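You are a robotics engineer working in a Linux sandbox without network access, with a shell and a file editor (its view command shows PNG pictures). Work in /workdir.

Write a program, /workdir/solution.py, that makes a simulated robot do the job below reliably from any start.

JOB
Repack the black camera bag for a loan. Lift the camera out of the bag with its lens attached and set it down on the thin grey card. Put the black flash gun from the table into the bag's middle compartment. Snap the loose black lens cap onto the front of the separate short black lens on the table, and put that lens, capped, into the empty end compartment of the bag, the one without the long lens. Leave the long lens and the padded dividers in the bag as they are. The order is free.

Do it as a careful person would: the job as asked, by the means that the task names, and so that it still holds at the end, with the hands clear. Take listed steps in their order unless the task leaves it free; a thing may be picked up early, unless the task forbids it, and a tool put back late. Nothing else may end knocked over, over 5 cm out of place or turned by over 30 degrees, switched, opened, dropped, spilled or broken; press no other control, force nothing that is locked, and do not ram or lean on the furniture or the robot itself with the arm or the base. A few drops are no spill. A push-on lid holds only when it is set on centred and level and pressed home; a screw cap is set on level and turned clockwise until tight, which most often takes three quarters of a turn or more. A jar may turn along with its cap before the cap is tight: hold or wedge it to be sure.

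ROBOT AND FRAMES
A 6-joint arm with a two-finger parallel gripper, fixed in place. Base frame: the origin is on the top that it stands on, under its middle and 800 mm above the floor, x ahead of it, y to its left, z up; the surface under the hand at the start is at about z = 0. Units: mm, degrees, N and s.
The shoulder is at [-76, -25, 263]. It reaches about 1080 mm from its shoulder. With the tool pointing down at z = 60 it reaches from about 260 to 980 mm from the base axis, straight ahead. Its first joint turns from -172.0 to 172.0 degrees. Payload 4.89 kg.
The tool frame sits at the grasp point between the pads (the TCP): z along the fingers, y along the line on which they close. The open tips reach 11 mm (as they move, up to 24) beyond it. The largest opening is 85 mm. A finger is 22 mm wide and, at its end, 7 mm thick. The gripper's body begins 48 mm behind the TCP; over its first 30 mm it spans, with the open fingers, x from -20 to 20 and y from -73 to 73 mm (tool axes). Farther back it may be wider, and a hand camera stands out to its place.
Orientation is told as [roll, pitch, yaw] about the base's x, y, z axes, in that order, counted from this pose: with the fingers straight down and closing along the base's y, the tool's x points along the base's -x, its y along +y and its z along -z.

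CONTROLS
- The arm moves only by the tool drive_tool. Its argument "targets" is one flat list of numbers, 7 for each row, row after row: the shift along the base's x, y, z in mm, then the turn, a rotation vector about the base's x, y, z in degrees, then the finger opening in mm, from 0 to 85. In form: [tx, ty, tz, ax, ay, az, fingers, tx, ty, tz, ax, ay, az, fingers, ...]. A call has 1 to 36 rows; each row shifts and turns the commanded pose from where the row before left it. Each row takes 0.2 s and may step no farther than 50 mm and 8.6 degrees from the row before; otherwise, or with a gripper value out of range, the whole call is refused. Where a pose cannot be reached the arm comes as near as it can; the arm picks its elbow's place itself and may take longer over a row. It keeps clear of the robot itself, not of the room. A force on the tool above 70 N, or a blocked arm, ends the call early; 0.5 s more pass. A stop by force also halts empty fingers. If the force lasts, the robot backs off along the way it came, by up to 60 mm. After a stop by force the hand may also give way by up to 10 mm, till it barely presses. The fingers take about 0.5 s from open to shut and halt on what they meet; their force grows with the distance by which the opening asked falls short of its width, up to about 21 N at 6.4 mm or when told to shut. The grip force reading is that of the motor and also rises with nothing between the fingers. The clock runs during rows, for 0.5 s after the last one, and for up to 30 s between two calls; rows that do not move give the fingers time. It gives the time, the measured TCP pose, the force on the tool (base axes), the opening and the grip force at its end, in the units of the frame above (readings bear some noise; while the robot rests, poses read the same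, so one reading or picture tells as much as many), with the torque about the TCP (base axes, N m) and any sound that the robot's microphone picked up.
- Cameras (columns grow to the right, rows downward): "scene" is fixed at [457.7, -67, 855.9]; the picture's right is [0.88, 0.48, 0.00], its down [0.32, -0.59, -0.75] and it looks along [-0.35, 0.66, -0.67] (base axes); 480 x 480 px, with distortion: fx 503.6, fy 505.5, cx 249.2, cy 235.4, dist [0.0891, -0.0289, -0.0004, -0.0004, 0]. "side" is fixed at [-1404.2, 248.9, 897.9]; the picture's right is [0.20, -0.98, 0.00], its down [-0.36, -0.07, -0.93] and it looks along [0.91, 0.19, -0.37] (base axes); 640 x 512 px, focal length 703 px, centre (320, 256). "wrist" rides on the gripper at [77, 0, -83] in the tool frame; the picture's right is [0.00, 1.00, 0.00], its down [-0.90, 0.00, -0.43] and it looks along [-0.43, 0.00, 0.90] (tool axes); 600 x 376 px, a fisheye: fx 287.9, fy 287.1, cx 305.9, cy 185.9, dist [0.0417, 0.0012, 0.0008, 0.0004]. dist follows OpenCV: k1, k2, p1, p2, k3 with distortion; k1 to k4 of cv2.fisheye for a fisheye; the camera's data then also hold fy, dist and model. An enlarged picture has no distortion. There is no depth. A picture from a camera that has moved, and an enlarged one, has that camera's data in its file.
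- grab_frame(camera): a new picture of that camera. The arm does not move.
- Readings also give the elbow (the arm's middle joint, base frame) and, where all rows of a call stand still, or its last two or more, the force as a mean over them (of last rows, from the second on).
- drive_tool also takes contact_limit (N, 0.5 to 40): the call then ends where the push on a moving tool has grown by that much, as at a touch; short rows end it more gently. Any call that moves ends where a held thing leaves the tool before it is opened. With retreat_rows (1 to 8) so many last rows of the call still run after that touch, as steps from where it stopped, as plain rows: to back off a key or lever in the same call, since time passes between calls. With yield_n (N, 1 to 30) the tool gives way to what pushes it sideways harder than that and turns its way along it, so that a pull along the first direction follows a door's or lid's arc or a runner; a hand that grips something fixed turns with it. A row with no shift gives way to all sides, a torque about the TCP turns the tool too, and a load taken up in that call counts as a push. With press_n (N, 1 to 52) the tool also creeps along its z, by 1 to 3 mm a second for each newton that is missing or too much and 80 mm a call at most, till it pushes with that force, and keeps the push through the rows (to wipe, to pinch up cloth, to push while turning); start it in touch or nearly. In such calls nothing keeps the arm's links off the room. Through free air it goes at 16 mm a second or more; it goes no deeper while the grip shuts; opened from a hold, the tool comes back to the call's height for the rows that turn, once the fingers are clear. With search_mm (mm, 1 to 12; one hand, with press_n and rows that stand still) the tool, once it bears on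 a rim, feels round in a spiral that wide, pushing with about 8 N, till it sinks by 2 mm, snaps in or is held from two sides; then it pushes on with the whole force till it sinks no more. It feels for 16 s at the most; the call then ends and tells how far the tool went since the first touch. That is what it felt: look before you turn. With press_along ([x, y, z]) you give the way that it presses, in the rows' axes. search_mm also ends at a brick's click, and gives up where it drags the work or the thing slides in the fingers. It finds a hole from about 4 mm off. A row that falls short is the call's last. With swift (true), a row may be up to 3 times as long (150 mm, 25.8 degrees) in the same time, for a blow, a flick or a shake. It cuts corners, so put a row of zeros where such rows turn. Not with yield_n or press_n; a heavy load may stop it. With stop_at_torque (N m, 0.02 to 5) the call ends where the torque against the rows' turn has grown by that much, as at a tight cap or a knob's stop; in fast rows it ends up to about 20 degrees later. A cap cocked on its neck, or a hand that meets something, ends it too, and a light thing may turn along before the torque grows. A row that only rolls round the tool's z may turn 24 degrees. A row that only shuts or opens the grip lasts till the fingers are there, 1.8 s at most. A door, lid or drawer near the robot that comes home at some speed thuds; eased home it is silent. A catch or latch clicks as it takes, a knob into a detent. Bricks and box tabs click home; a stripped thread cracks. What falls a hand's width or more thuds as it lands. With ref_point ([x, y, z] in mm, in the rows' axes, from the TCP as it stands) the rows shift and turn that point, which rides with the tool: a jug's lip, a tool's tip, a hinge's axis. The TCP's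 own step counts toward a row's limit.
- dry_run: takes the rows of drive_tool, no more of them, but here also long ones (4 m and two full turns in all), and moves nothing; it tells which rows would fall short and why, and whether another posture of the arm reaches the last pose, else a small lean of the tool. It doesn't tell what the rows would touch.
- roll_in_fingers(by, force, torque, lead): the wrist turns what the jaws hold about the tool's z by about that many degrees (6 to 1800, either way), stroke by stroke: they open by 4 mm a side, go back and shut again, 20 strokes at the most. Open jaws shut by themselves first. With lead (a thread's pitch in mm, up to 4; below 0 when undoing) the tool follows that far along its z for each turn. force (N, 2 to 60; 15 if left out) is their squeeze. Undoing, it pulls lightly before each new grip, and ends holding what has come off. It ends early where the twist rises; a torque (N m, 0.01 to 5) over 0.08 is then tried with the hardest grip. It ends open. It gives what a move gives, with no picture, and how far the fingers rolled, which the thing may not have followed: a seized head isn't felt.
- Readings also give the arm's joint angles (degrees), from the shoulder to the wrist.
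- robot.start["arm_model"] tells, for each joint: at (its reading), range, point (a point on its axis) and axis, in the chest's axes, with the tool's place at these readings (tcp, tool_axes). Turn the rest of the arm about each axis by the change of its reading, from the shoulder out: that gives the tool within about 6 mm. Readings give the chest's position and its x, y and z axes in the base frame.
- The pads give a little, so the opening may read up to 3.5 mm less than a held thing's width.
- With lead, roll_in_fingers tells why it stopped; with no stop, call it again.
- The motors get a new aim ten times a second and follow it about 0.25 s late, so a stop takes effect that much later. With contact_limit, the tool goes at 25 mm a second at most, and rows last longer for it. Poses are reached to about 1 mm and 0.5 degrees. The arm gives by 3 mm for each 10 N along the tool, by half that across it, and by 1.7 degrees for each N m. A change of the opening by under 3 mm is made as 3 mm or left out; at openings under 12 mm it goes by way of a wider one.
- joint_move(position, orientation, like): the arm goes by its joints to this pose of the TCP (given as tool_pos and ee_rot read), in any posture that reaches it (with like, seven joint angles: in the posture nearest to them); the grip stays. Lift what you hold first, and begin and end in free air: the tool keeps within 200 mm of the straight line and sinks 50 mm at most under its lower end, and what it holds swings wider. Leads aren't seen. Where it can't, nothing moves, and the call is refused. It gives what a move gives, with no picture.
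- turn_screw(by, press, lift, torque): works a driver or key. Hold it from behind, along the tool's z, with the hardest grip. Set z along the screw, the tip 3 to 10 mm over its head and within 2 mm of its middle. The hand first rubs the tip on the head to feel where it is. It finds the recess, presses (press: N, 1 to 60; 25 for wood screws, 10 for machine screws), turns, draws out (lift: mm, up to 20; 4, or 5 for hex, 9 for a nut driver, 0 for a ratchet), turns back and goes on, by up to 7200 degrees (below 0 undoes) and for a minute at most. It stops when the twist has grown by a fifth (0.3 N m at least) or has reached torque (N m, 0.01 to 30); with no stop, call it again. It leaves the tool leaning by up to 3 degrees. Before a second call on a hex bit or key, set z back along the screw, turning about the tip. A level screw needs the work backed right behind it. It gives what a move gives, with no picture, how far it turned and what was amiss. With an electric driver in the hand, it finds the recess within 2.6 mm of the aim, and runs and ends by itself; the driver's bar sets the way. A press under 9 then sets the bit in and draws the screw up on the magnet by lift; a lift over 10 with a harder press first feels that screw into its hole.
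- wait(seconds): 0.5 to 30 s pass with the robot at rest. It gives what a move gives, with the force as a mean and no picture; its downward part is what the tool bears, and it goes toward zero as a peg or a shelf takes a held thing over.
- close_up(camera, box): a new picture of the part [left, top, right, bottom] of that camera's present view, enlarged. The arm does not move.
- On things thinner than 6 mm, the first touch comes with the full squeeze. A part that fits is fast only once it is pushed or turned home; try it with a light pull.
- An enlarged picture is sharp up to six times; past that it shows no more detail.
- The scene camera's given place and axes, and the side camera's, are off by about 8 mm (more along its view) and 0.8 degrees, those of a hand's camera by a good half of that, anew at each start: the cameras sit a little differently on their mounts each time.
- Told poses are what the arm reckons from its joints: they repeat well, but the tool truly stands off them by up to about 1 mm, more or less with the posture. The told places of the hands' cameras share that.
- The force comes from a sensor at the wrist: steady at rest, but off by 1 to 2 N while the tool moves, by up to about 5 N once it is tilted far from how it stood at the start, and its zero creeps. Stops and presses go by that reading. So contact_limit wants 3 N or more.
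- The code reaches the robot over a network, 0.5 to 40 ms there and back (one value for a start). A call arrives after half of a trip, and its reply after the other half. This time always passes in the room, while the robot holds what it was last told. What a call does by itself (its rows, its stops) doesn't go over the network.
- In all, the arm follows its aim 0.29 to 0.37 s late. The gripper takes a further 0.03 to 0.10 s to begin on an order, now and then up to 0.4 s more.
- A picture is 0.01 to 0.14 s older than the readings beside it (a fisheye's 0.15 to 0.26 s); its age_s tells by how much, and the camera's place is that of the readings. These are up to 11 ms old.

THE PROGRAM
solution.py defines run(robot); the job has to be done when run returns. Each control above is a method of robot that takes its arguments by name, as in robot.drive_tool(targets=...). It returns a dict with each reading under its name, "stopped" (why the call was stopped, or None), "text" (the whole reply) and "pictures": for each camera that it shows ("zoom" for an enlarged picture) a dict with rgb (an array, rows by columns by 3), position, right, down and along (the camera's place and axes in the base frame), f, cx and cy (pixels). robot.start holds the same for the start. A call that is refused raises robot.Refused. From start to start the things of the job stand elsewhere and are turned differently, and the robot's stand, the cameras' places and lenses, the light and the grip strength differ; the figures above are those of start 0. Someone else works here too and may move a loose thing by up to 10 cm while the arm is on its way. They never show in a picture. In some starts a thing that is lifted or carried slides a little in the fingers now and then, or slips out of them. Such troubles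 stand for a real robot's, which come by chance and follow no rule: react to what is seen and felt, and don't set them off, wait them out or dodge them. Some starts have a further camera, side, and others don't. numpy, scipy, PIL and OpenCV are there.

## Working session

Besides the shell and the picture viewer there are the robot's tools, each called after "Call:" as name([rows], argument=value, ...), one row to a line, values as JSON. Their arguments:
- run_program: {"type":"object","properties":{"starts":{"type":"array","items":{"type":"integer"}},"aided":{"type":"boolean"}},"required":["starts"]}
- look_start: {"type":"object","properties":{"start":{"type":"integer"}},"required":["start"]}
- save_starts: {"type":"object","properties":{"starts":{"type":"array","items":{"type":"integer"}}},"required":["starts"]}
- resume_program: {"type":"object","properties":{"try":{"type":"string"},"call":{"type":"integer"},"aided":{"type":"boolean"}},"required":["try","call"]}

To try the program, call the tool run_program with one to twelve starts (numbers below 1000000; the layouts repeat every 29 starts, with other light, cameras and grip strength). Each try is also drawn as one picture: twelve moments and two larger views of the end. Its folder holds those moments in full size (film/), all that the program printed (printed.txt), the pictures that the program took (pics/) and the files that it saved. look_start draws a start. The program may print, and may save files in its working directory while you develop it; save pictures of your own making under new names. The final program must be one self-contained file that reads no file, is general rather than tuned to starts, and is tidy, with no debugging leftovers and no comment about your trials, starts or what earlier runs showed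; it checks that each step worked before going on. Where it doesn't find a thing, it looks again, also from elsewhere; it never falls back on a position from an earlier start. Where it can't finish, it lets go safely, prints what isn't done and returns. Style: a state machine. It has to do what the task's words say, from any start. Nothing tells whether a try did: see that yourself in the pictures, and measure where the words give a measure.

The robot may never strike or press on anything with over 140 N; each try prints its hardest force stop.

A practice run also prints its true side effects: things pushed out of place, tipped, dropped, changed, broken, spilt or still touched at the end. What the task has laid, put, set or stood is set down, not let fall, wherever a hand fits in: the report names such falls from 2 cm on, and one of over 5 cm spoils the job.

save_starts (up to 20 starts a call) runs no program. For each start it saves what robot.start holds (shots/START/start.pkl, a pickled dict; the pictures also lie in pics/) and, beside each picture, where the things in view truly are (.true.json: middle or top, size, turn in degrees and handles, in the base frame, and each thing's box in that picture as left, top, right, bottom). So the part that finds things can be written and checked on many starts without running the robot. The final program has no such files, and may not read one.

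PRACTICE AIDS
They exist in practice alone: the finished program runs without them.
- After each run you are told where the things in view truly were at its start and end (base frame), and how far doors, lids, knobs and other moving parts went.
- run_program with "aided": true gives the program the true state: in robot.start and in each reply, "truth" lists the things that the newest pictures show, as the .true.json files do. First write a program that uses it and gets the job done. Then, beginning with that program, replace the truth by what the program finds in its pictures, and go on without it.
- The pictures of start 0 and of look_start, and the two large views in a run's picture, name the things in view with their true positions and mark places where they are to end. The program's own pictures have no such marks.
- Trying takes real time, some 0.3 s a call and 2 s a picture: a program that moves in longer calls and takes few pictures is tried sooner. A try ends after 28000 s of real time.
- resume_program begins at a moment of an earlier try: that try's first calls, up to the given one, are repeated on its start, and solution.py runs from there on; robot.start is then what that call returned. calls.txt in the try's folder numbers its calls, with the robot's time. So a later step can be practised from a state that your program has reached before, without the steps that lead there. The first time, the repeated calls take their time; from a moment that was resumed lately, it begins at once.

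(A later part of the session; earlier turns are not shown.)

Call:
run_program(starts=[0], aided=true)

```text
start 0: the program ran to its end; ended at 20 s after 26 calls; force stops 0; side effects: zip pull back was pushed out of place; zip pull right was pushed out of place; camera bag was pushed out of place; shoulder strap was pushed out of place; zip pull right is still touched; camera bag is still touched; picture: runs/003_start0/film.png
truly, at the start (base frame, mm): reflex camera middle [267.0, 805.0, 74.0], turned -139.0 degrees; grey card middle [52.0, 722.0, 1.0], turned 179.0 degrees; flash gun middle [2.0, 917.0, 30.0], turned -56.0 degrees; fixed telephoto lens middle [261.0, 385.0, 42.0], turned 111.0 degrees
truly, at the end (base frame, mm): grey card middle [52.0, 722.0, 1.0], turned 179.0 degrees; flash gun middle [2.0, 917.0, 30.0], turned -56.0 degrees; middle bag compartment top [325.0, 516.0, 12.0], turned -95.0 degrees; fixed telephoto lens middle [185.0, 282.0, 33.0], turned -27.0 degrees; zip pull middle [279.0, 274.0, 44.0], turned -82.0 degrees; zip pull middle [307.0, 345.0, 184.0], turned -98.0 degrees; zip pull middle [373.0, 361.0, 173.0], turned -75.0 degrees; zip pull middle [203.0, 326.0, 50.0], turned -142.0 degrees; fixed telephoto aperture ring middle [198.0, 308.0, 33.0], turned to 0.0 degrees (shut 0.0, open 45.0); camera battery middle [356.0, 124.0, 7.0], turned -82.0 degrees; focus ring middle [181.0, 274.0, 33.0], turned to 0.3 degrees (shut 0.0, open 150.0); padded bag liner middle [333.0, 491.0, 101.0], turned -95.0 degrees; camera bag middle [340.0, 525.0, 132.0]; memory card middle [336.0, 27.0, 1.0], turned -100.0 degrees; shoulder strap middle [454.0, 493.0, 78.0], its own corners [[393.0, 745.0, 221.0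], [302.0, 315.0, 178.0], [472.0, 301.0, 37.0], [516.0, 598.0, 4.0]], 47% lying open; tablet strap middle [436.0, 508.0, 193.0], its own corners [[405.0, 523.0, 128.0], [405.0, 478.0, 128.0], [437.0, 503.0, 247.0], [456.0, 539.0, 264.0]], 54% lying open
truly, parts that move: card door turns from 0 (shut) to 120 (open) degrees: -0 at the start, -0 to -0 on the way, -0 at the end; zoom sleeve slides from 0 (shut) to -30 (open) mm: -0 at the start, -0 to -0 on the way, -0 at the end; left divider tab turns from -70 (shut) to 70 (open) degrees: -1.3 at the start, -1.6 to -1.3 on the way, -1.6 at the end; battery door turns from 0 (shut) to 110 (open) degrees: 0 at the start, 0 to 0 on the way, 0 at the end; right divider tab turns from -70 (shut) to 70 (open) degrees: 0 at the start, 0 to 0 on the way, 0 at the end; camera power switch turns from 0 (shut) to 35 (open) degrees: 0 at the start, 0 to 0 on the way, 0 at the end; shutter button slides from 0 (shut) to 2 (open) mm: -0 at the start, -0 to -0 on the way, -0 at the end; erase button slides from 0 (shut) to 2 (open) mm: -0 at the start, -0 to -0 on the way, -0 at the end
], [432.0, 524.0, 128.0], [440.0, 479.0, 128.0]], 'top_z': 265.0, 'own_corners': [[432.0, 524.0, 128.0], [440.0, 479.0, 128.0], [504.0, 508.0, 256.0], [510.0, 550.0, 265.0]], 'lies_open': 0.63}
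{'name': 'zip pull', 'centre': [469.0, 352.0, 199.0], 'size': [64.0, 32.0, 8.0], 'yaw': -69.0, 'tilt': 55, 'foot_top_z': [168.0, 229.0]}
{'name': 'shoulder strap', 'centre': [487.0, 515.0, 81.0], 'corners': [[501.0, 280.0, 129.0], [472.0, 725.0, 102.0], [385.0, 739.0, 223.0], [405.0, 282.0, 207.0]], 'top_z': 224.0, 'own_corners': [[385.0, 739.0, 223.0], [405.0, 282.0, 207.0], [532.0, 334.0, 30.0], [521.0, 634.0, 3.0]], 'lies_open': 0.44}
{'name': 'reflex camera', 'centre': [279.0, 514.0, 73.0], 'size': [123.0, 84.0, 70.0], 'yaw': -57.0, 'tilt': 90, 'foot_top_z': [12.0, 135.0]}
{'name': 'middle bag compartment', 'top': [325.0, 516.0, 12.0], 'size': [88.0, 164.0], 'yaw': -95.0}
{'name': 'fixed telephoto lens', 'centre': [185.0, 282.0, 33.0], 'size': [60.0, 60.0, 84.0], 'yaw': -27.0, 'tilt': 90, 'foot_top_z': [-7.0, 74.0]}
{'name': 'right bag compartment', 'top': [330.0, 371.0, 12.0], 'size': [124.0, 132.0], 'yaw': -95.0}
{'name': 'zip pull', 'centre': [279.0, 274.0, 44.0], 'size': [40.0, 22.0, 8.0], 'yaw': -82.0, 'tilt': 78, 'foot_top_z': [23.0, 65.0]}
{'name': 'zip pull', 'centre': [307.0, 345.0, 184.0], 'size': [53.0, 32.0, 8.0], 'yaw': -98.0, 'tilt': 38, 'foot_top_z': [169.0, 199.0]}
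{'name': 'zip pull', 'centre': [373.0, 361.0, 173.0], 'size': [64.0, 32.0, 8.0], 'yaw': -75.0, 'tilt': 78, 'foot_top_z': [143.0, 202.0]}
{'name': 'zip pull', 'centre': [203.0, 326.0, 50.0], 'size': [44.0, 28.0, 8.0], 'yaw': -142.0, 'tilt': 84, 'foot_top_z': [27.0, 73.0]}
{'name': 'fixed telephoto aperture ring', 'centre': [198.0, 308.0, 33.0], 'moves': 'turns', 'axis': [-0.46, -0.89, 0.0], 'pivot': [198.0, 308.0, 33.0], 'now': 0.0, 'shut_open': [0.0, 45.0]}
{'name': 'focus ring', 'centre': [181.0, 274.0, 33.0], 'moves': 'turns', 'axis': [-0.46, -0.89, 0.0], 'pivot': [181.0, 274.0, 33.0], 'now': 0.3, 'shut_open': [0.0, 150.0]}
{'name': 'right padded divider', 'centre': [334.0, 459.0, 76.0], 'size': [49.0, 128.0, 152.0], 'yaw': -91.0, 'tilt': 89, 'foot_top_z': [9.0, 144.0]}
{'name': 'padded bag liner', 'centre': [333.0, 491.0, 101.0], 'size': [424.0, 250.0, 202.0], 'yaw': -95.0, 'tilt': 0, 'foot_top_z': [0.0, 202.0]}
{'name': 'camera bag', 'centre': [340.0, 525.0, 132.0], 'corners': [[455.0, 692.0, 128.0], [253.0, 706.0, 72.0], [231.0, 297.0, 48.0], [402.0, 278.0, 7.0]], 'top_z': 300.0}
```

```bash
cd /workdir/runs/003_start0; ls . pics; cat calls.txt | cut -c1-200; cut -c1-400 printed.txt | head -90
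```

```text
.:
calls.txt
film
film.png
pics
printed.txt
solution.py

pics:
000_scene.json
000_scene.png
000_side.json
000_side.png
000_wrist.json
000_wrist.png
002_wrist.json
002_wrist.png
003_zoom.json
003_zoom.png
006_wrist.json
006_wrist.png
007_zoom.json
007_zoom.png
009_wrist.json
009_wrist.png
010_zoom.json
010_zoom.png
012_wrist.json
012_wrist.png
013_zoom.json
013_zoom.png
016_wrist.json
016_wrist.png
017_zoom.json
017_zoom.png
020_wrist.json
020_wrist.png
021_zoom.json
021_zoom.png
025_wrist.json
025_wrist.png
026_zoom.json
026_zoom.png
028_wrist.json
028_wrist.png
029_zoom.json
029_zoom.png
1 3.7 s drive_tool
2 3.7 s grab_frame
3 3.7 s close_up
4 5.2 s drive_tool
5 5.2 s grab_frame
6 5.2 s close_up
7 6.5 s drive_tool
8 6.5 s grab_frame
9 6.5 s close_up
10 9.6 s drive_tool
11 9.6 s grab_frame
12 9.6 s close_up
13 10.7 s drive_tool
14 10.7 s grab_frame
15 10.8 s close_up
16 11.6 s drive_tool
17 13.3 s drive_tool
18 13.3 s grab_frame
19 13.3 s close_up
20 16.5 s drive_tool
21 18.2 s drive_tool
22 18.2 s grab_frame
23 18.2 s close_up
24 19.6 s drive_tool
25 19.6 s grab_frame
26 19.7 s close_up
[{'name': 'reflex camera', 'centre': [267.0, 805.0, 74.0], 'size': [123.0, 84.0, 70.0], 'yaw': -139.0, 'tilt': 90, 'foot_top_z': [12.0, 135.0]}, {'name': 'grey card', 'centre': [52.0, 722.0, 1.0], 'size': [130.0, 180.0, 2.0], 'yaw': 179.0, 'tilt': 0, 'foot_top_z': [0.0, 2.0]}, {'name': 'flash gun', 'centre': [2.0, 917.0, 30.0], 'size': [60.0, 38.0, 100.0], 'yaw': -56.0, 'tilt': 90, 'foot_top_z': [
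view 3.7 pos [295.1, 729.1, 450.6] rot [0.4, 24.3, 0.3] F [-0.4, -0.3, -0.1] T [0.02, -0.06, -0.01] open 85.3 0.1
time_s: 3.7
tool_pos: [295.1, 729.1, 450.6]
ee_rot: [0.4, 24.3, 0.3]
contact_force: [-0.4, -0.3, -0.1]
torque: [0.02, -0.06, -0.01]
opening: 85.3
grip_force: 0.1
joint angles: [55.7, 56.8, 0.0, 2.5, 45.3, 69.9, 53.0]
elbow: [255.1, 298.1, 496.1]
out of reach, approached as far as the arm can: row 13 (row 13: joint 3 at its end (1 is at the shoulder); short by 22.0 mm and 1.0 degrees)
joints allow a turn about the tool's z of: [120.0, -220.0]
chest position: [0.1, 0.1, 263.2]
chest axes: [[1.0, 0.0, 0.0], [0.0, 1.0, 0.0], [0.0, 0.0, 1.0]] []
a ['stopped', 'text', 'taken', 'truth', 'pictures'] [259.1 727.8 557.4] [ 0.0186  0.0059 -0.9998]
{'position': array([259.1, 727.8, 557.4]), 'right': array([-0.0026,  1.    ,  0.0059]), 'down': array([0.9998, 0.0025, 0.0187]), 'along': array([ 0.0187,  0.0059, -0.9998]), 'f': 470.1, 'cx': 266.0, 'cy': 337.9, 'age_s': 0.196, 'rgb': (600, 600, 3)} 1.63 times; it has an f, cx and cy of its own
view 5.2 pos [295.0, 789.0, 310.5] rot [0.2, 24.4, 0.3] F [-0.3, -0.3, 0.8] T [0.05, -0.13, -0.02] open 85.3 0.1
b  [258.9 788.  417.5] [ 0.0171  0.0028 -0.9998]
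view 6.5 pos [295.2, 668.5, 310.5] rot [0.5, 24.4, 0.3] F [-0.2, 0.3, 0.6] T [-0.06, -0.09, 0.0] open 85.3 0.0
c  [259.2 666.9 417.2] [ 0.0178  0.0075 -0.9998]
view 9.6 pos [261.2, 702.3, 309.9] rot [0.4, 24.5, 90.1] F [-0.2, -1.2, -0.8] T [0.15, -0.08, -0.03] open 85.3 0.0
d  [261.9 665.8 417. ] [-0.008   0.017  -0.9998]
view 10.7 pos [260.8, 737.5, 309.6] rot [0.3, 24.1, 90.0] F [-0.1, -0.8, -0.6] T [0.09, -0.05, -0.01] open 85.3 0.0
e  [261.1 700.2 416.4] [-0.0054  0.0232 -0.9997]
view 11.6 pos [230.9, 745.0, 308.8] rot [-0.3, 24.0, 89.8] F [0.3, -0.6, -1.3] T [0.04, 0.0, -0.06] open 85.3 0.0
view 13.3 pos [232.6, 764.8, 146.2] rot [-1.5, 23.7, 88.7] F [1.4, -11.0, 18.0] T [0.14, -0.82, -0.39] open 86.4 1.6
f  [229.6 726.8 252.8] [ 0.0238  0.0293 -0.9993]
view 16.5 pos [329.1, 265.2, 288.4] rot [0.0, 23.8, 89.9] F [-0.3, -0.7, -0.8] T [0.07, -0.06, -0.01] open 85.3 0.1
view 18.2 pos [491.1, 249.5, 139.5] rot [0.5, 23.6, 90.4] F [0.3, -3.6, 1.9] T [0.34, 0.17, 0.16] open 85.3 0.7
g  [492.3 211.1 245.8] [-0.01    0.0324 -0.9994]
view 19.6 pos [335.2, 263.0, 94.1] rot [0.3, 22.3, 87.7] F [14.9, -12.7, 14.4] T [1.18, 0.55, -1.52] open 85.3 0.8
h  [334.  222.3 199.5] [-0.0031  0.0559 -0.9984]
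{'name': 'reflex camera', 'centre': [267.0, 805.0, 74.0], 'size': [123.0, 84.0, 70.0], 'yaw': -139.0, 'tilt': 90, 'foot_top_z': [12.0, 135.0]}
{'name': 'grey card', 'centre': [52.0, 722.0, 1.0], 'size': [130.0, 180.0, 2.0], 'yaw': 179.0, 'tilt': 0, 'foot_top_z': [0.0, 2.0]}
{'name': 'flash gun', 'centre': [2.0, 917.0, 30.0], 'size': [60.0, 38.0, 100.0], 'yaw': -56.0, 'tilt': 90, 'foot_top_z': [0.0, 60.0]}
{'name': 'fixed telephoto lens', 'centre': [261.0, 385.0, 42.0], 'size': [60.0, 60.0, 84.0], 'yaw': 111.0, 'tilt': 0, 'foot_top_z': [0.0, 84.0]}
{'name': 'right bag compartment', 'top': [328.0, 667.0, 12.0], 'size': [124.0, 132.0], 'yaw': -90.0}
{'name': 'zip pull', 'centre': [341.0, 593.0, 231.0], 'size': [53.0, 32.0, 8.0], 'yaw': -84.0, 'tilt': 18, 'foot_top_z': [219.0, 243.0]}
{'name': 'zip pull', 'centre': [416.0, 641.0, 205.0], 'size': [64.0, 32.0, 8.0], 'yaw': -70.0, 'tilt': 52, 'foot_top_z': [175.0, 236.0]}
{'name': 'tablet strap', 'centre': [422.0, 813.0, 196.0], 'corners': [[449.0, 801.0, 259.0], [460.0, 842.0, 268.0], [389.0, 824.0, 128.0], [393.0, 779.0, 128.0]], 'top_z': 268.0, 'own_corners': [[389.0, 824.0, 128.0], [393.0, 779.0, 128.0], [449.0, 801.0, 259.0], [460.0, 842.0, 268.0]], 'lies_open': 0.55}
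{'name': 'card door', 'centre': [244.0, 797.0, 136.0], 'moves': 'turns', 'axis': [0.0, 1.0, 0.0], 'pivot': [250.0, 799.0, 136.0], 'now': -0.0, 'shut_open': [0.0, 120.0]}
{'name': 'camera bag', 'centre': [335.0, 819.0, 138.0], 'corners': [[424.0, 998.0, 127.0], [222.0, 997.0, 71.0], [242.0, 582.0, 43.0], [408.0, 578.0, 124.0]], 'top_z': 301.0}
{'name': 'battery door', 'centre': [268.0, 764.0, 115.0], 'moves': 'turns', 'axis': [0.0, 0.0, -1.0], 'pivot': [246.0, 764.0, 115.0], 'now': 0.0, 'shut_open': [0.0, 110.0]}
{'name': 'zip pull', 'centre': [350.0, 1008.0, 234.0], 'size': [50.0, 32.0, 8.0], 'yaw': 81.0, 'tilt': 11, 'foot_top_z': [224.0, 244.0]}
{'name': 'right padded divider', 'centre': [324.0, 758.0, 78.0], 'size': [49.0, 128.0, 152.0], 'yaw': -90.0, 'tilt': 90, 'foot_top_z': [14.0, 142.0]}
{'name': 'right divider tab', 'centre': [238.0, 752.0, 76.0], 'moves': 'turns', 'axis': [0.0, 0.0, 1.0], 'pivot': [250.0, 742.0, 70.0], 'now': 0.0, 'shut_open': [-70.0, 70.0]}
{'name': 'zoom sleeve', 'centre': [274.0, 912.0, 105.0], 'moves': 'slides', 'axis': [-0.5, -0.25, 0.83], 'now': -0.0, 'shut_open': [0.0, -30.0]}
{'name': 'left padded divider', 'centre': [320.0, 871.0, 78.0], 'size': [43.0, 128.0, 160.0], 'yaw': -90.0, 'tilt': 90, 'foot_top_z': [13.0, 142.0]}
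{'name': 'camera power switch', 'centre': [290.0, 827.0, 118.0], 'moves': 'turns', 'axis': [0.0, 1.0, 0.0], 'pivot': [288.0, 825.0, 118.0], 'now': 0.0, 'shut_open': [0.0, 35.0]}
{'name': 'shutter button', 'centre': [288.0, 830.0, 118.0], 'moves': 'slides', 'axis': [0.0, -1.0, 0.0], 'now': -0.0, 'shut_open': [0.0, 2.0]}
{'name': 'erase button', 'centre': [236.0, 776.0, 110.0], 'moves': 'slides', 'axis': [1.0, 0.0, 0.0], 'now': -0.0, 'shut_open': [0.0, 2.0]}
{'name': 'right arrow key', 'centre': [236.0, 796.0, 108.0], 'moves': 'slides', 'axis': [1.0, 0.0, 0.0], 'now': -0.0, 'shut_open': [0.0, 2.0]}
{'name': 'mode dial', 'centre': [252.0, 831.0, 102.0], 'moves': 'turns', 'axis': [0.0, -1.0, 0.0], 'pivot': [252.0, 827.0, 103.0], 'now': 0.0, 'shut_open': [0.0, 180.0]}
{'name': 'battery door latch', 'centre': [290.0, 766.0, 118.0], 'moves': 'slides', 'axis': [0.0, 0.0, -1.0], 'now': 0.0, 'shut_open': [0.0, 4.0]}
{'name': 'play button', 'centre': [236.0, 776.0, 93.0], 'moves': 'slides', 'axis': [1.0, 0.0, 0.0], 'now': -0.0, 'shut_open': [0.0, 2.0]}
{'name': 'reflex camera', 'centre': [267.0, 805.0, 73.0], 'size': [123.0, 84.0, 70.0], 'yaw': -83.0, 'tilt': 90, 'foot_top_z': [11.0, 134.0]}
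{'name': 'erase button', 'centre': [236.0, 777.0, 109.0], 'moves': 'slides', 'axis': [1.0, 0.0, 0.0], 'now': -0.0, 'shut_open': [0.0, 2.0]}
{'name': 'battery door', 'centre': [268.0, 764.0, 114.0], 'moves': 'turns', 'axis': [0.0, 0.0, -1.0], 'pivot': [246.0, 764.0, 114.0], 'now': 0.0, 'shut_open': [0.0, 110.0]}
{'name': 'down arrow key', 'centre': [236.0, 790.0, 101.0], 'moves': 'slides', 'axis': [1.0, 0.0, 0.0], 'now': -0.0, 'shut_open': [0.0, 2.0]}
{'name': 'play button', 'centre': [236.0, 777.0, 92.0], 'moves': 'slides', 'axis': [1.0, 0.0, 0.0], 'now': -0.0, 'shut_open': [0.0, 2.0]}
{'name': 'battery door latch', 'centre': [290.0, 766.0, 117.0], 'moves': 'slides', 'axis': [0.0, 0.0, -1.0], 'now': 0.0, 'shut_open': [0.0, 4.0]}
{'name': 'right divider front hook tape', 'centre': [226.0, 755.0, 75.0], 'moves': 'turns', 'axis': [0.0, 0.0, 1.0], 'pivot': [226.0, 755.0, 75.0], 'now': -0.0, 'shut_open': [-25.0, 25.0]}
{'name': 'right divider tab', 'centre': [238.0, 752.0, 75.0], 'moves': 'turns', 'axis': [0.0, 0.0, 1.0], 'pivot': [250.0, 742.0, 69.0], 'now': 0.0, 'shut_open': [-70.0, 70.0]}
{'name': 'camera power switch', 'centre': [290.0, 827.0, 117.0], 'moves': 'turns', 'axis': [0.0, 1.0, 0.0], 'pivot': [288.0, 825.0, 117.0], 'now': 0.0, 'shut_open': [0.0, 35.0]}
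{'name': 'shutter button', 'centre': [288.0, 830.0, 117.0], 'moves': 'slides', 'axis': [0.0, -1.0, 0.0], 'now': -0.0, 'shut_open': [0.0, 2.0]}
{'name': 'card door', 'centre': [244.0, 798.0, 136.0], 'moves': 'turns', 'axis': [0.0, 1.0, 0.0], 'pivot': [250.0, 800.0, 136.0], 'now': -0.0, 'shut_open': [0.0, 120.0]}
{'name': 'middle info key', 'centre': [236.0, 796.0, 101.0], 'moves': 'slides', 'axis': [1.0, 0.0, 0.0], 'now': -0.0, 'shut_open': [0.0, 2.0]}
{'name': 'left arrow key', 'centre': [236.0, 796.0, 95.0], 'moves': 'slides', 'axis': [1.0, 0.0, 0.0], 'now': -0.0, 'shut_open': [0.0, 2.0]}
{'name': 'right padded divider', 'centre': [324.0, 758.0, 77.0], 'size': [49.0, 128.0, 152.0], 'yaw': -90.0, 'tilt': 90, 'foot_top_z': [13.0, 142.0]}
{'name': 'left divider tab', 'centre': [232.0, 868.0, 75.0], 'moves': 'turns', 'axis': [0.0, -0.01, 1.0], 'pivot': [242.0, 859.0, 69.0], 'now': -1.6, 'shut_open': [-70.0, 70.0]}
{'name': 'left divider front hook tape', 'centre': [219.0, 872.0, 75.0], 'moves': 'turns', 'axis': [0.0, -0.01, 1.0], 'pivot': [218.0, 872.0, 75.0], 'now': 1.3, 'shut_open': [-25.0, 25.0]}
{'name': 'standard zoom lens', 'centre': [324.0, 799.0, 61.0], 'size': [65.0, 65.0, 86.0], 'yaw': -85.0, 'tilt': 90, 'foot_top_z': [29.0, 94.0]}
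{'name': 'zoom ring', 'centre': [329.0, 799.0, 61.0], 'moves': 'turns', 'axis': [1.0, 0.0, 0.0], 'pivot': [329.0, 799.0, 61.0], 'now': 0.0, 'shut_open': [0.0, 70.0]}
{'name': 'reflex camera', 'centre': [309.0, 494.0, 73.0], 'size': [123.0, 84.0, 70.0], 'yaw': -128.0, 'tilt': 90, 'foot_top_z': [12.0, 135.0]}
{'name': 'middle bag compartment', 'top': [354.0, 504.0, 12.0], 'size': [88.0, 164.0], 'yaw': -85.0}
{'name': 'fixed telephoto lens', 'centre': [203.0, 283.0, 33.0], 'size': [60.0, 60.0, 84.0], 'yaw': -56.0, 'tilt': 90, 'foot_top_z': [-7.0, 73.0]}
{'name': 'right bag compartment', 'top': [384.0, 362.0, 12.0], 'size': [124.0, 132.0], 'yaw': -85.0}
{'name': 'zip pull', 'centre': [469.0, 353.0, 199.0], 'size': [64.0, 32.0, 8.0], 'yaw': -69.0, 'tilt': 55, 'foot_top_z': [168.0, 229.0]}
{'name': 'zip pull', 'centre': [412.0, 310.0, 218.0], 'size': [53.0, 32.0, 8.0], 'yaw': -58.0, 'tilt': 34, 'foot_top_z': [198.0, 237.0]}
{'name': 'zip pull', 'centre': [356.0, 255.0, 49.0], 'size': [40.0, 22.0, 8.0], 'yaw': -84.0, 'tilt': 78, 'foot_top_z': [28.0, 70.0]}
{'name': 'camera battery', 'centre': [356.0, 124.0, 7.0], 'size': [36.0, 13.0, 52.0], 'yaw': -82.0, 'tilt': 90, 'foot_top_z': [0.0, 13.0]}
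{'name': 'battery charger', 'centre': [573.0, 70.0, 18.0], 'size': [70.0, 85.0, 36.0], 'yaw': -90.0, 'tilt': 0, 'foot_top_z': [0.0, 36.0]}
{'name': 'right padded divider', 'centre': [373.0, 449.0, 76.0], 'size': [49.0, 128.0, 152.0], 'yaw': -81.0, 'tilt': 89, 'foot_top_z': [9.0, 144.0]}
{'name': 'zip pull', 'centre': [269.0, 304.0, 58.0], 'size': [44.0, 28.0, 8.0], 'yaw': -159.0, 'tilt': 81, 'foot_top_z': [36.0, 81.0]}
{'name': 'camera bag', 'centre': [379.0, 515.0, 137.0], 'corners': [[453.0, 699.0, 128.0], [251.0, 680.0, 72.0], [304.0, 270.0, 43.0], [472.0, 282.0, 7.0]], 'top_z': 299.0}
{'name': 'battery door', 'centre': [318.0, 454.0, 115.0], 'moves': 'turns', 'axis': [0.0, 0.0, -1.0], 'pivot': [296.0, 450.0, 115.0], 'now': 0.0, 'shut_open': [0.0, 110.0]}
{'name': 'tablet strap', 'centre': [469.0, 516.0, 195.0], 'corners': [[504.0, 508.0, 256.0], [510.0, 550.0, 265.0], [432.0, 524.0, 128.0], [440.0, 479.0, 128.0]], 'top_z': 265.0, 'own_corners': [[432.0, 524.0, 128.0], [440.0, 479.0, 128.0], [504.0, 508.0, 256.0], [510.0, 550.0, 265.0]], 'lies_open': 0.63}
{'name': 'zip pull', 'centre': [469.0, 352.0, 199.0], 'size': [64.0, 32.0, 8.0], 'yaw': -69.0, 'tilt': 55, 'foot_top_z': [168.0, 229.0]}
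{'name': 'shoulder strap', 'centre': [487.0, 515.0, 81.0], 'corners': [[501.0, 280.0, 129.0], [472.0, 725.0, 102.0], [385.0, 739.0, 223.0], [405.0, 282.0, 207.0]], 'top_z': 224.0, 'own_corners': [[385.0, 739.0, 223.0], [405.0, 282.0, 207.0], [532.0, 334.0, 30.0], [521.0, 634.0, 3.0]], 'lies_open': 0.44}
```

View /workdir/runs/003_start0/film.png

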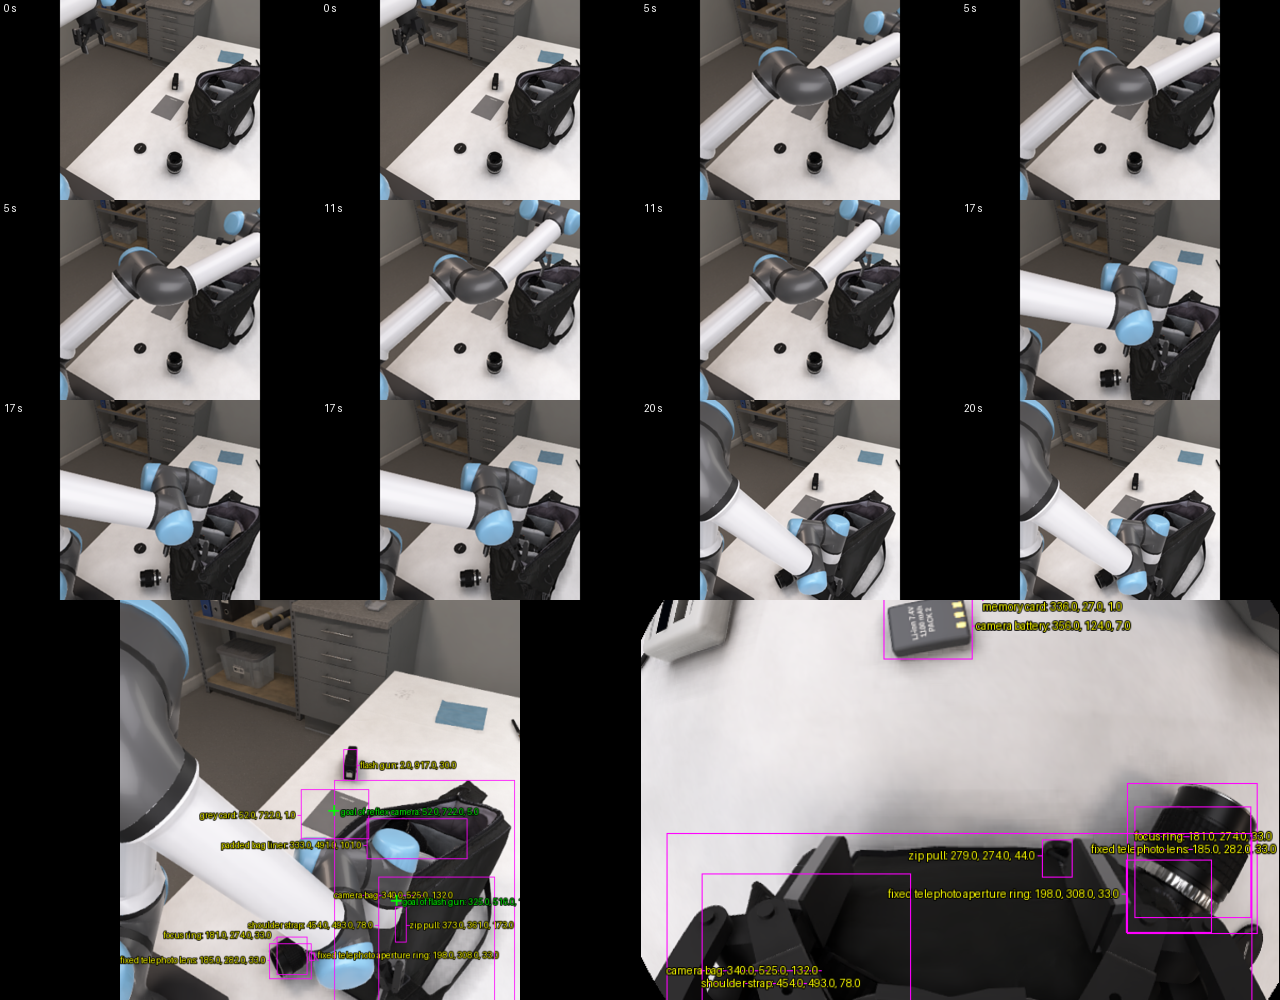

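```bash
cd /workdir; cat > dev/mont.py <<'EOF'
import sys, cv2, numpy as np
def mont(ims, cols, out, gamma=1.0, size=None, labels=None):
    ims=[cv2.imread(i) if isinstance(i,str) else i for i in ims]
    if size: ims=[cv2.resize(i,(int(i.shape[1]*size),int(i.shape[0]*size)),interpolation=cv2.INTER_CUBIC if size>1 else cv2.INTER_AREA) for i in ims]
    h=max(i.shape[0] for i in ims); w=max(i.shape[1] for i in ims)
    rows=(len(ims)+cols-1)//cols
    W=np.zeros((rows*h,cols*w,3),np.uint8)
    for k,i in enumerate(ims):
        if i.ndim==2: i=cv2.cvtColor(i,cv2.COLOR_GRAY2BGR)
        i=(255*(i/255.)**gamma).astype(np.uint8)
        if labels: cv2.putText(i,str(labels[k]),(4,16),0,0.55,(0,255,255),1)
        W[k//cols*h:k//cols*h+i.shape[0],k%cols*w:k%cols*w+i.shape[1]]=i
    cv2.imwrite(out,W)
if __name__=='__main__':
    mont(sys.argv[5:],int(sys.argv[2]),sys.argv[1],float(sys.argv[3]),float(sys.argv[4]))
EOF
P=runs/003_start0/pics; python3 dev/mont.py pics/m.png 2 0.55 1.3 $P/003_zoom.png $P/007_zoom.png $P/010_zoom.png $P/013_zoom.png; python3 dev/mont.py pics/m2.png 2 0.6 1.3 $P/002_wrist.png $P/006_wrist.png $P/009_wrist.png $P/012_wrist.png
```

```text
(no output)
```

View /workdir/pics/m.png

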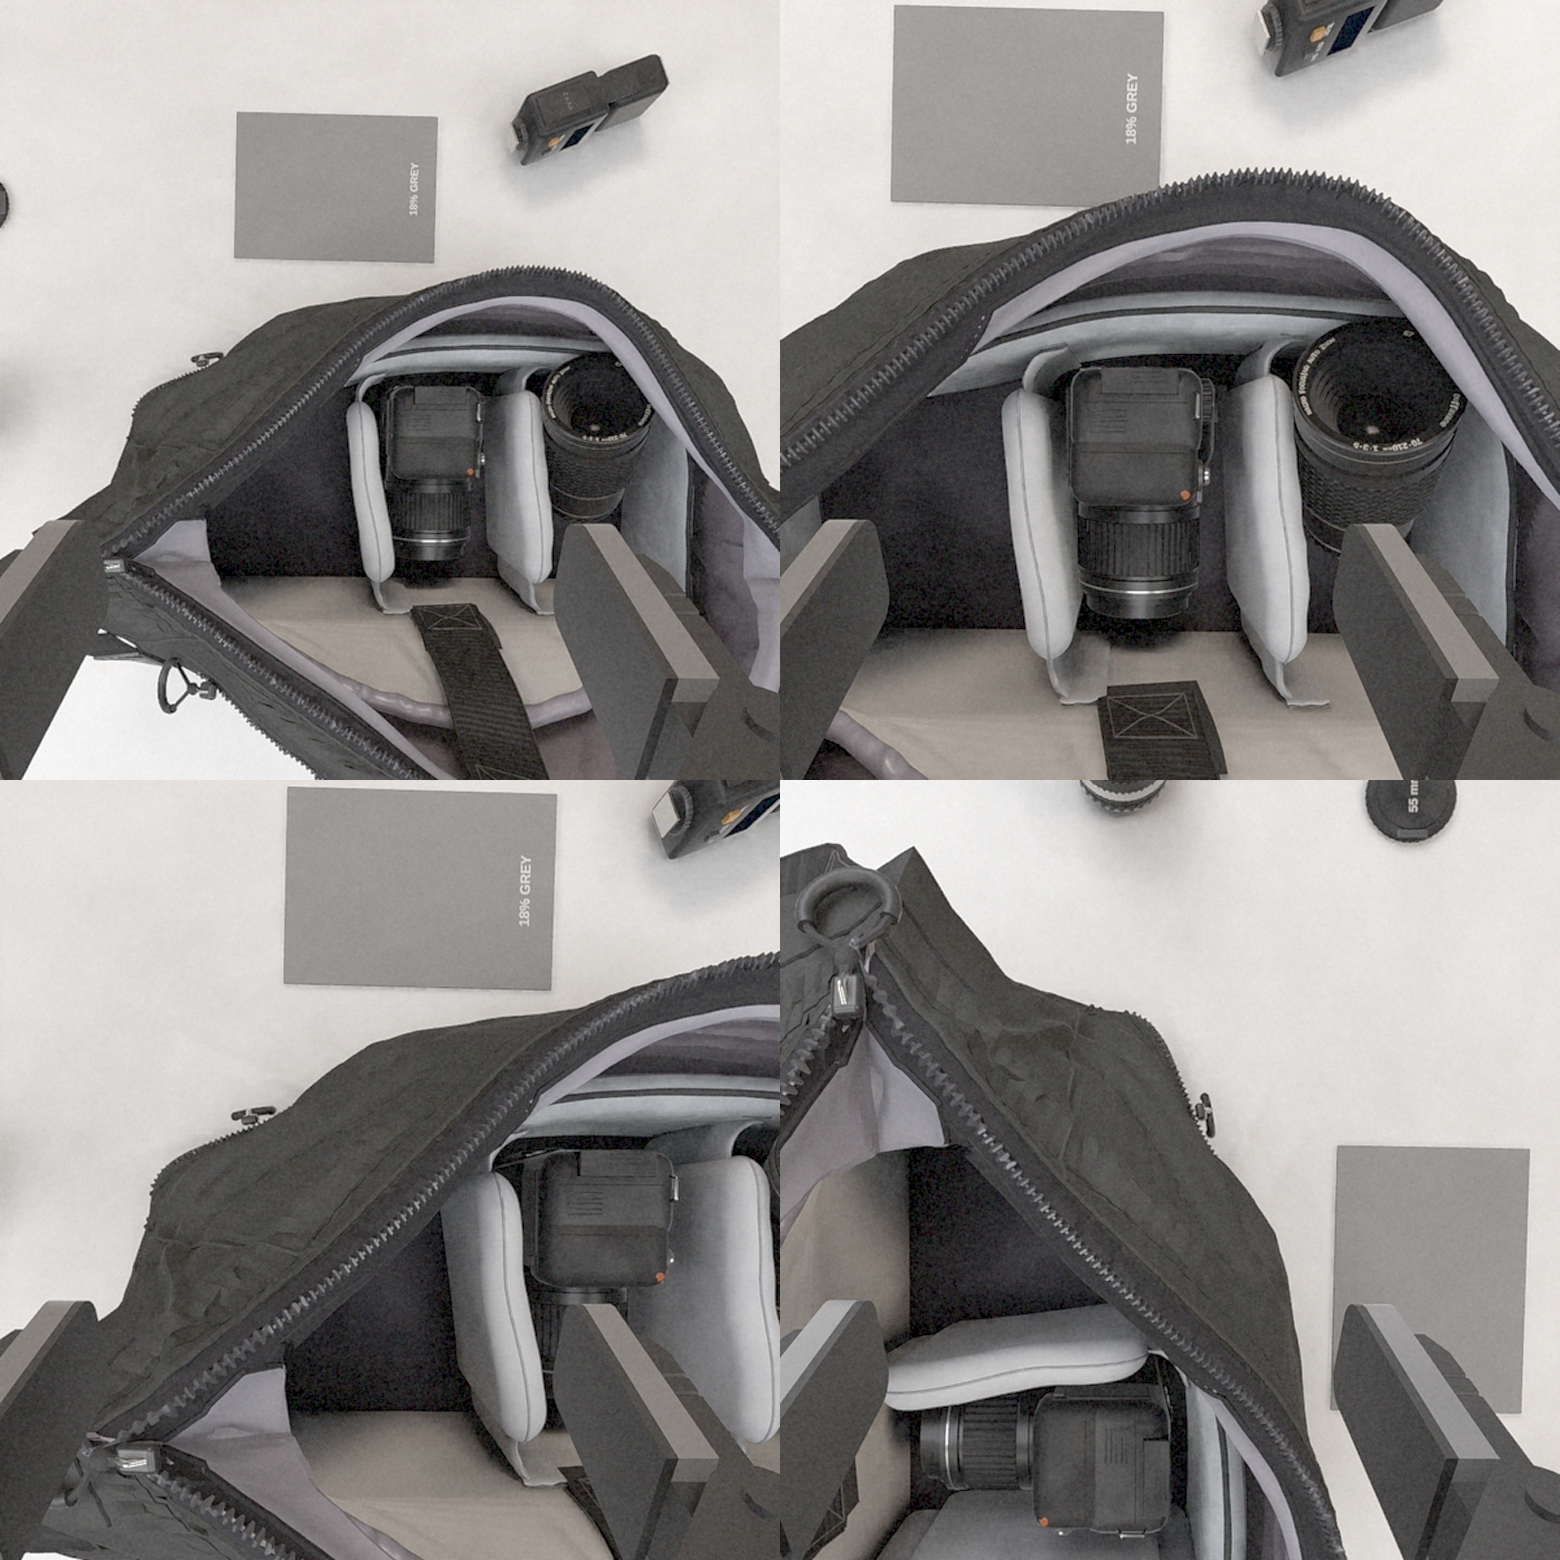

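View /workdir/pics/m2.png

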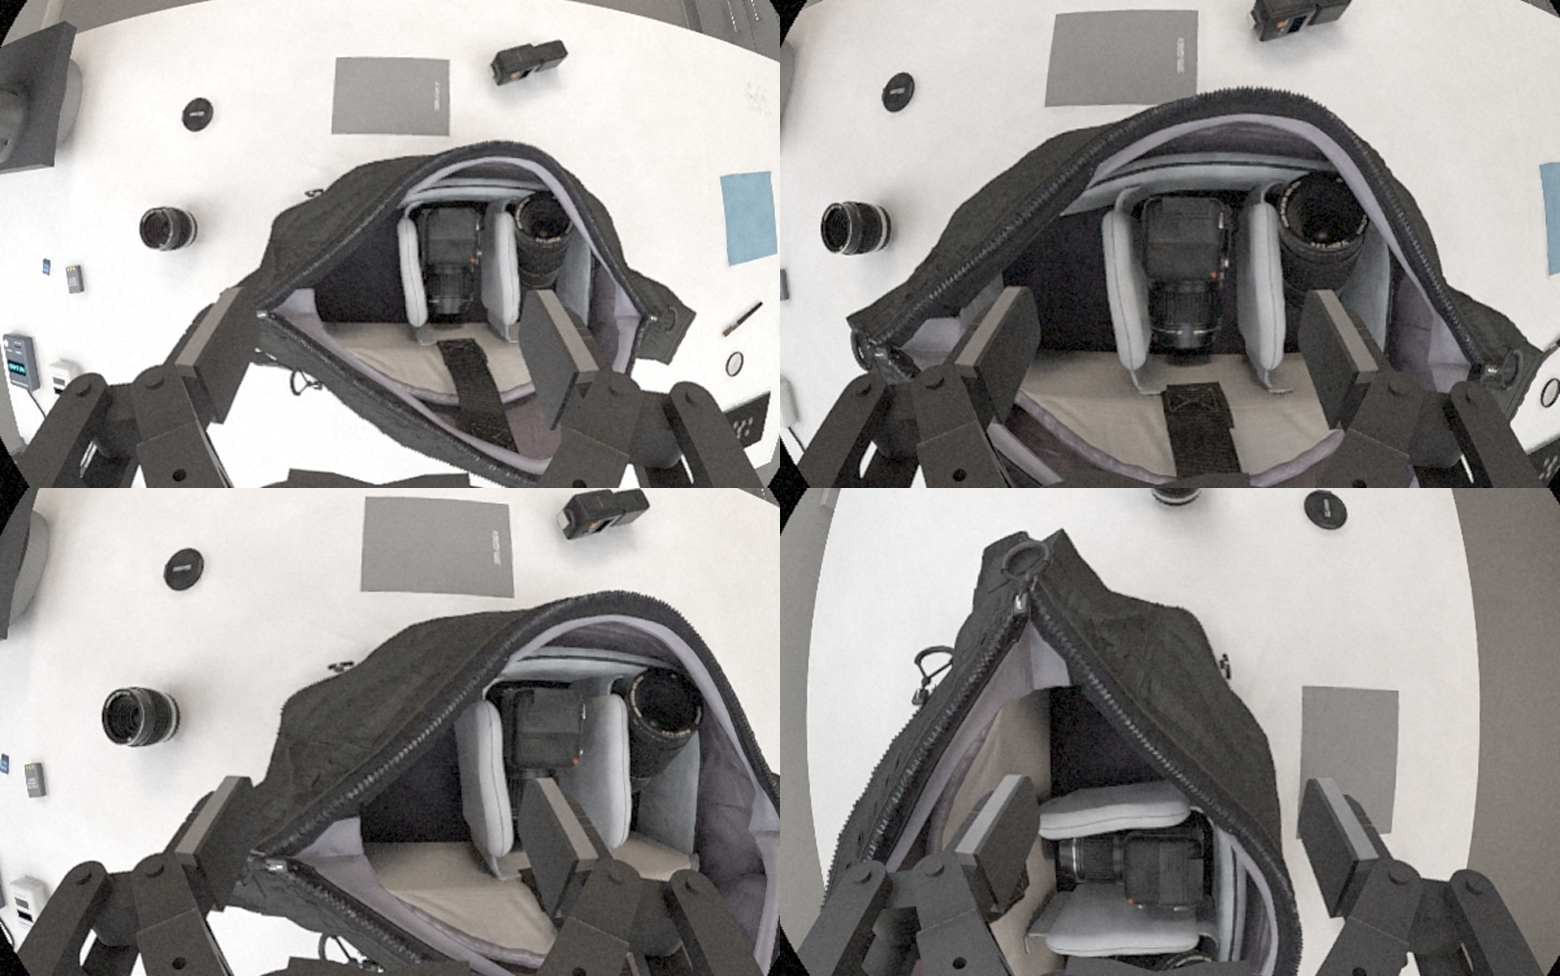

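```bash
cd /workdir && cat > dev/lib.py <<'EOF'
import numpy as np, cv2, json, pickle, math
from scipy.spatial.transform import Rotation as Rot
R0 = np.diag([-1.0, 1.0, -1.0])
def rpy(e): return Rot.from_euler('xyz', e, degrees=True).as_matrix() @ R0
def Rz(a): return Rot.from_euler('z', a, degrees=True).as_matrix()
def Ry(a): return Rot.from_euler('y', a, degrees=True).as_matrix()
def Rx(a): return Rot.from_euler('x', a, degrees=True).as_matrix()
class Arm:
    def __init__(s, robot):
        s.r = robot; s.last = robot.start; s.g = min(85., robot.start['opening']); s.truth = {}; s.log = []
    def pos(s): return np.array(s.last['tool_pos'], float)
    def rot(s): return rpy(s.last['ee_rot'])
    def rows(s, p, R, g, step, astep):
        d = p - s.pos(); rv = Rot.from_matrix(R @ s.rot().T).as_rotvec(degrees=True)
        n = max(1, math.ceil(np.linalg.norm(d)/step), math.ceil(np.linalg.norm(rv)/astep))
        return [list(d/n)+list(rv/n)+[g]]*n
    def go(s, p=None, R=None, g=None, step=45., astep=8., hold=0, **kw):
        p = s.pos() if p is None else np.array(p, float); R = s.rot() if R is None else R; g = s.g if g is None else g
        rows = s.rows(p, R, g, step, astep) + [[0]*6+[g]]*hold
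        s.g = g
        while rows:
            r = s.last = s.r.drive_tool(targets=[float(v) for row in rows[:36] for v in row], **kw); rows = rows[36:]
            if r['stopped'] or 'out of reach' in r['text']:
                print('STOP', r['stopped'], [l for l in r['text'].split('\n') if 'reach' in l]); return r
        return r
    def grip(s, g, n=1):
        s.g = g; s.last = s.r.drive_tool(targets=[0,0,0,0,0,0,g]*n); return s.last
    def extra(s):
        known = ('time_s','tool_pos','ee_rot','contact_force','torque','opening','grip_force','joint angles','elbow','chest','joints allow')
        return [l for l in s.last['text'].split('\n') if not l.startswith(known)]
    def show(s, tag=''):
        r = s.last
        print(tag, r['time_s'], 'pos', r['tool_pos'], 'rot', r['ee_rot'], 'F', r['contact_force'], 'T', r['torque'], 'open', r['opening'], r['grip_force'], s.extra())
    def snap(s, tag='', zoom=None, cam='wrist'):
        r = s.r.close_up(camera=cam, box=zoom) if zoom else s.r.grab_frame(camera=cam)
        pic = r['pictures']['zoom' if zoom else cam]
        s.log.append(dict(tag=tag, pic=pic, pos=s.pos(), rot=s.rot(), opening=s.last['opening'], truth=r.get('truth')))
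        for t in r.get('truth', []): s.truth[t['name']] = t
        return r
    def save(s): pickle.dump(s.log, open('log.pkl', 'wb'))
    def view(s, c, yaw, tilt=25.5, roll=0):
        R = camR(yaw, tilt, roll)
        return s.go(np.array(c) - R @ CAM, R, hold=1)
def camR(yaw, tilt=25.5, roll=0):
    return Rz(yaw) @ Rx(roll) @ Ry(tilt) @ R0
CAM = np.array([77., 0, -83.])
EOF
cat > dev/e2.py <<'EOF'
def run(robot):
    a = Arm(robot)
    print(robot.dry_run(targets=[400,600,0,0,0,0,85]))
    print(robot.dry_run(targets=[100,0,0,0,0,0,85]))
    Z=[160,0,460,300]
    a.view([200, 600, 520], 0)
    for yaw, pts in ((0,[[200,650,480],[240,650,480],[280,650,480],[280,690,480],[280,730,480],[280,770,480],[280,810,470],[240,810,470],[320,810,460],[360,770,460],[360,730,460]]),
                     (90,[[340,740,480],[300,740,480],[260,740,480],[300,700,480],[300,660,480],[300,780,460],[300,820,450]]),
                     (180,[[340,700,480],[340,740,480],[340,780,480],[380,780,480],[380,820,460]])):
        for p in pts:
            a.view(p, yaw); a.show('bag'); a.snap('bag', Z)
    a.view([300,700,480], 90)
    a.view([0,800,480], 90)
    for c,yaw,tilt in (([-10,920,260],120,25.5),([-10,880,260],120,25.5),([-40,920,260],120,25.5),([-140,850,200],34,-10),([100,960,260],200,0)):
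        a.view(c, yaw, tilt); a.show('flash'); a.snap('flash', [186,46,426,286])
        a.go(a.pos()+[0,0,60])
    a.go(a.pos()+[0,0,200]); a.view([0,800,480], 120); a.view([100,400,400], 90)
    a.view([100,400,200], 90); a.snap('cap', [226,96,386,256])
    a.view([100,280,120], 90, -20); a.snap('cap', [226,96,386,256])
    a.view([261,385,260], 90); a.snap('lens', [226,96,386,256])
    a.view([261,230,200], 90,-20); a.snap('lens', [206,86,406,286])
    a.save()
    for k, t in a.truth.items():
        if 'flash' in k or 'cap' in k or 'compartment' in k or 'lens' in k or 'head' in k: print(t)
    print(list(a.truth))
EOF
cat dev/lib.py dev/e2.py > solution.py
```

```text
(no output)
```

Call:
run_program(starts=[0], aided=true)

```text
start 0: the program ran to its end; ended at 57 s after 77 calls; force stops 0; side effects: none; picture: runs/004_start0/film.png
truly, at the start (base frame, mm): reflex camera middle [267.0, 805.0, 74.0], turned -139.0 degrees; grey card middle [52.0, 722.0, 1.0], turned 179.0 degrees; flash gun middle [2.0, 917.0, 30.0], turned -56.0 degrees; fixed telephoto lens middle [261.0, 385.0, 42.0], turned 111.0 degrees
truly, at the end (base frame, mm): reflex camera middle [267.0, 805.0, 74.0], turned -139.0 degrees; grey card middle [52.0, 722.0, 1.0], turned 179.0 degrees; flash gun middle [2.0, 917.0, 30.0], turned -56.0 degrees; fixed telephoto lens middle [261.0, 385.0, 42.0], turned 111.0 degrees; focus ring middle [261.0, 385.0, 51.0], turned to 0.0 degrees (shut 0.0, open 150.0); fixed telephoto aperture ring middle [261.0, 385.0, 13.0], turned to 0.0 degrees (shut 0.0, open 45.0); fifty-five millimetre lens cap middle [70.0, 400.0, 2.0], turned -90.0 degrees; zip pull middle [290.0, 560.0, 49.0], turned -91.0 degrees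; camera battery middle [356.0, 124.0, 7.0], turned -82.0 degrees; zip pull middle [341.0, 593.0, 231.0], turned -84.0 degrees; zip pull middle [212.0, 620.0, 60.0], turned -169.0 degrees; zip pull middle [416.0, 641.0, 205.0], turned -70.0 degrees; battery charger middle [573.0, 70.0, 18.0], turned -90.0 degrees; right padded divider middle [324.0, 758.0, 78.0], turned -90.0 degrees
truly, parts that move: card door turns from 0 (shut) to 120 (open) degrees: -0 at the start, -0 to -0 on the way, -0 at the end; focus ring turns from 0 (shut) to 150 (open) degrees: 0 at the start, 0 to 0 on the way, 0 at the end; left divider tab turns from -70 (shut) to 70 (open) degrees: -1.3 at the start, -1.3 to -1.3 on the way, -1.3 at the end; zoom sleeve slides from 0 (shut) to -30 (open) mm: -0 at the start, -0 to -0 on the way, -0 at the end; battery door turns from 0 (shut) to 110 (open) degrees: 0 at the start, 0 to 0 on the way, 0 at the end; battery door latch slides from 0 (shut) to 4 (open) mm: 0 at the start, 0 to 0 on the way, 0 at the end; erase button slides from 0 (shut) to 2 (open) mm: -0 at the start, -0 to -0 on the way, -0 at the end; right arrow key slides from 0 (shut) to 2 (open) mm: -0 at the start, -0 to -0 on the way, -0 at the end
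1.0 mm and 0.0 degrees)']
STOP None ['out of reach, approached as far as the arm can: row 1 (row 1: joint 3 at its end (1 is at the shoulder); short by 29.0 mm and 0.0 degrees)']
STOP None ['out of reach, approached as far as the arm can: row 1 (row 1: joint 3 at its end (1 is at the shoulder); short by 9.0 mm and 3.0 degrees)']
{'name': 'flash gun', 'centre': [2.0, 917.0, 30.0], 'size': [60.0, 38.0, 100.0], 'yaw': -56.0, 'tilt': 90, 'foot_top_z': [0.0, 60.0]}
{'name': 'fixed telephoto lens', 'centre': [261.0, 385.0, 42.0], 'size': [60.0, 60.0, 84.0], 'yaw': 111.0, 'tilt': 0, 'foot_top_z': [0.0, 84.0]}
{'name': 'right bag compartment', 'top': [328.0, 667.0, 12.0], 'size': [124.0, 132.0], 'yaw': -90.0}
{'name': 'flash battery door', 'centre': [6.0, 904.0, 61.0], 'moves': 'turns', 'axis': [-0.93, -0.36, 0.0], 'pivot': [-1.0, 923.0, 61.0], 'now': -0.0, 'shut_open': [0.0, 120.0]}
{'name': 'flash head', 'centre': [-17.0, 966.0, 30.0], 'moves': 'turns', 'axis': [0.0, 0.0, 1.0], 'pivot': [-13.0, 956.0, 30.0], 'now': 0.0, 'shut_open': [0.0, 90.0]}
{'name': 'flash lock wheel', 'centre': [17.0, 878.0, 30.0], 'moves': 'turns', 'axis': [0.36, -0.93, 0.0], 'pivot': [17.0, 877.0, 30.0], 'now': 0.0, 'shut_open': [0.0, 120.0]}
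{'name': 'long zoom lens', 'centre': [284.0, 917.0, 88.0], 'size': [70.0, 70.0, 156.0], 'yaw': -85.0, 'tilt': 34, 'foot_top_z': [-2.0, 179.0]}
{'name': 'flash test button', 'centre': [30.0, 902.0, 45.0], 'moves': 'slides', 'axis': [-0.93, -0.36, 0.0], 'now': -0.0, 'shut_open': [0.0, 2.0]}
{'name': 'flash power switch', 'centre': [30.0, 902.0, 26.0], 'moves': 'slides', 'axis': [0.0, 0.0, -1.0], 'now': 0.0, 'shut_open': [0.0, 9.0]}
{'name': 'fifty-five millimetre lens cap', 'centre': [70.0, 400.0, 2.0], 'size': [60.0, 60.0, 5.0], 'yaw': -90.0, 'tilt': 0, 'foot_top_z': [0.0, 5.0]}
['reflex camera', 'grey card', 'flash gun', 'fixed telephoto lens', 'zip pull', 'card door', 'battery door', 'battery door latch', 'erase button', 'right arrow key', 'camera bag', 'down arrow key', 'tablet strap', 'play button', 'camera power switch', 'right bag compartment', 'right padded divider', 'shutter button', 'right divider tab', 'mode dial', 'shoulder strap', 'flash battery door', 'flash head', 'flash lock wheel', 'left divider tab', 'zoom sleeve', 'long zoom lens', 'left padded divider', 'padded bag liner', 'flash test button', 'flash power switch', 'fifty-five millimetre lens cap', 'focus ring', 'fixed telephoto aperture ring', 'camera battery', 'battery charger']
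```

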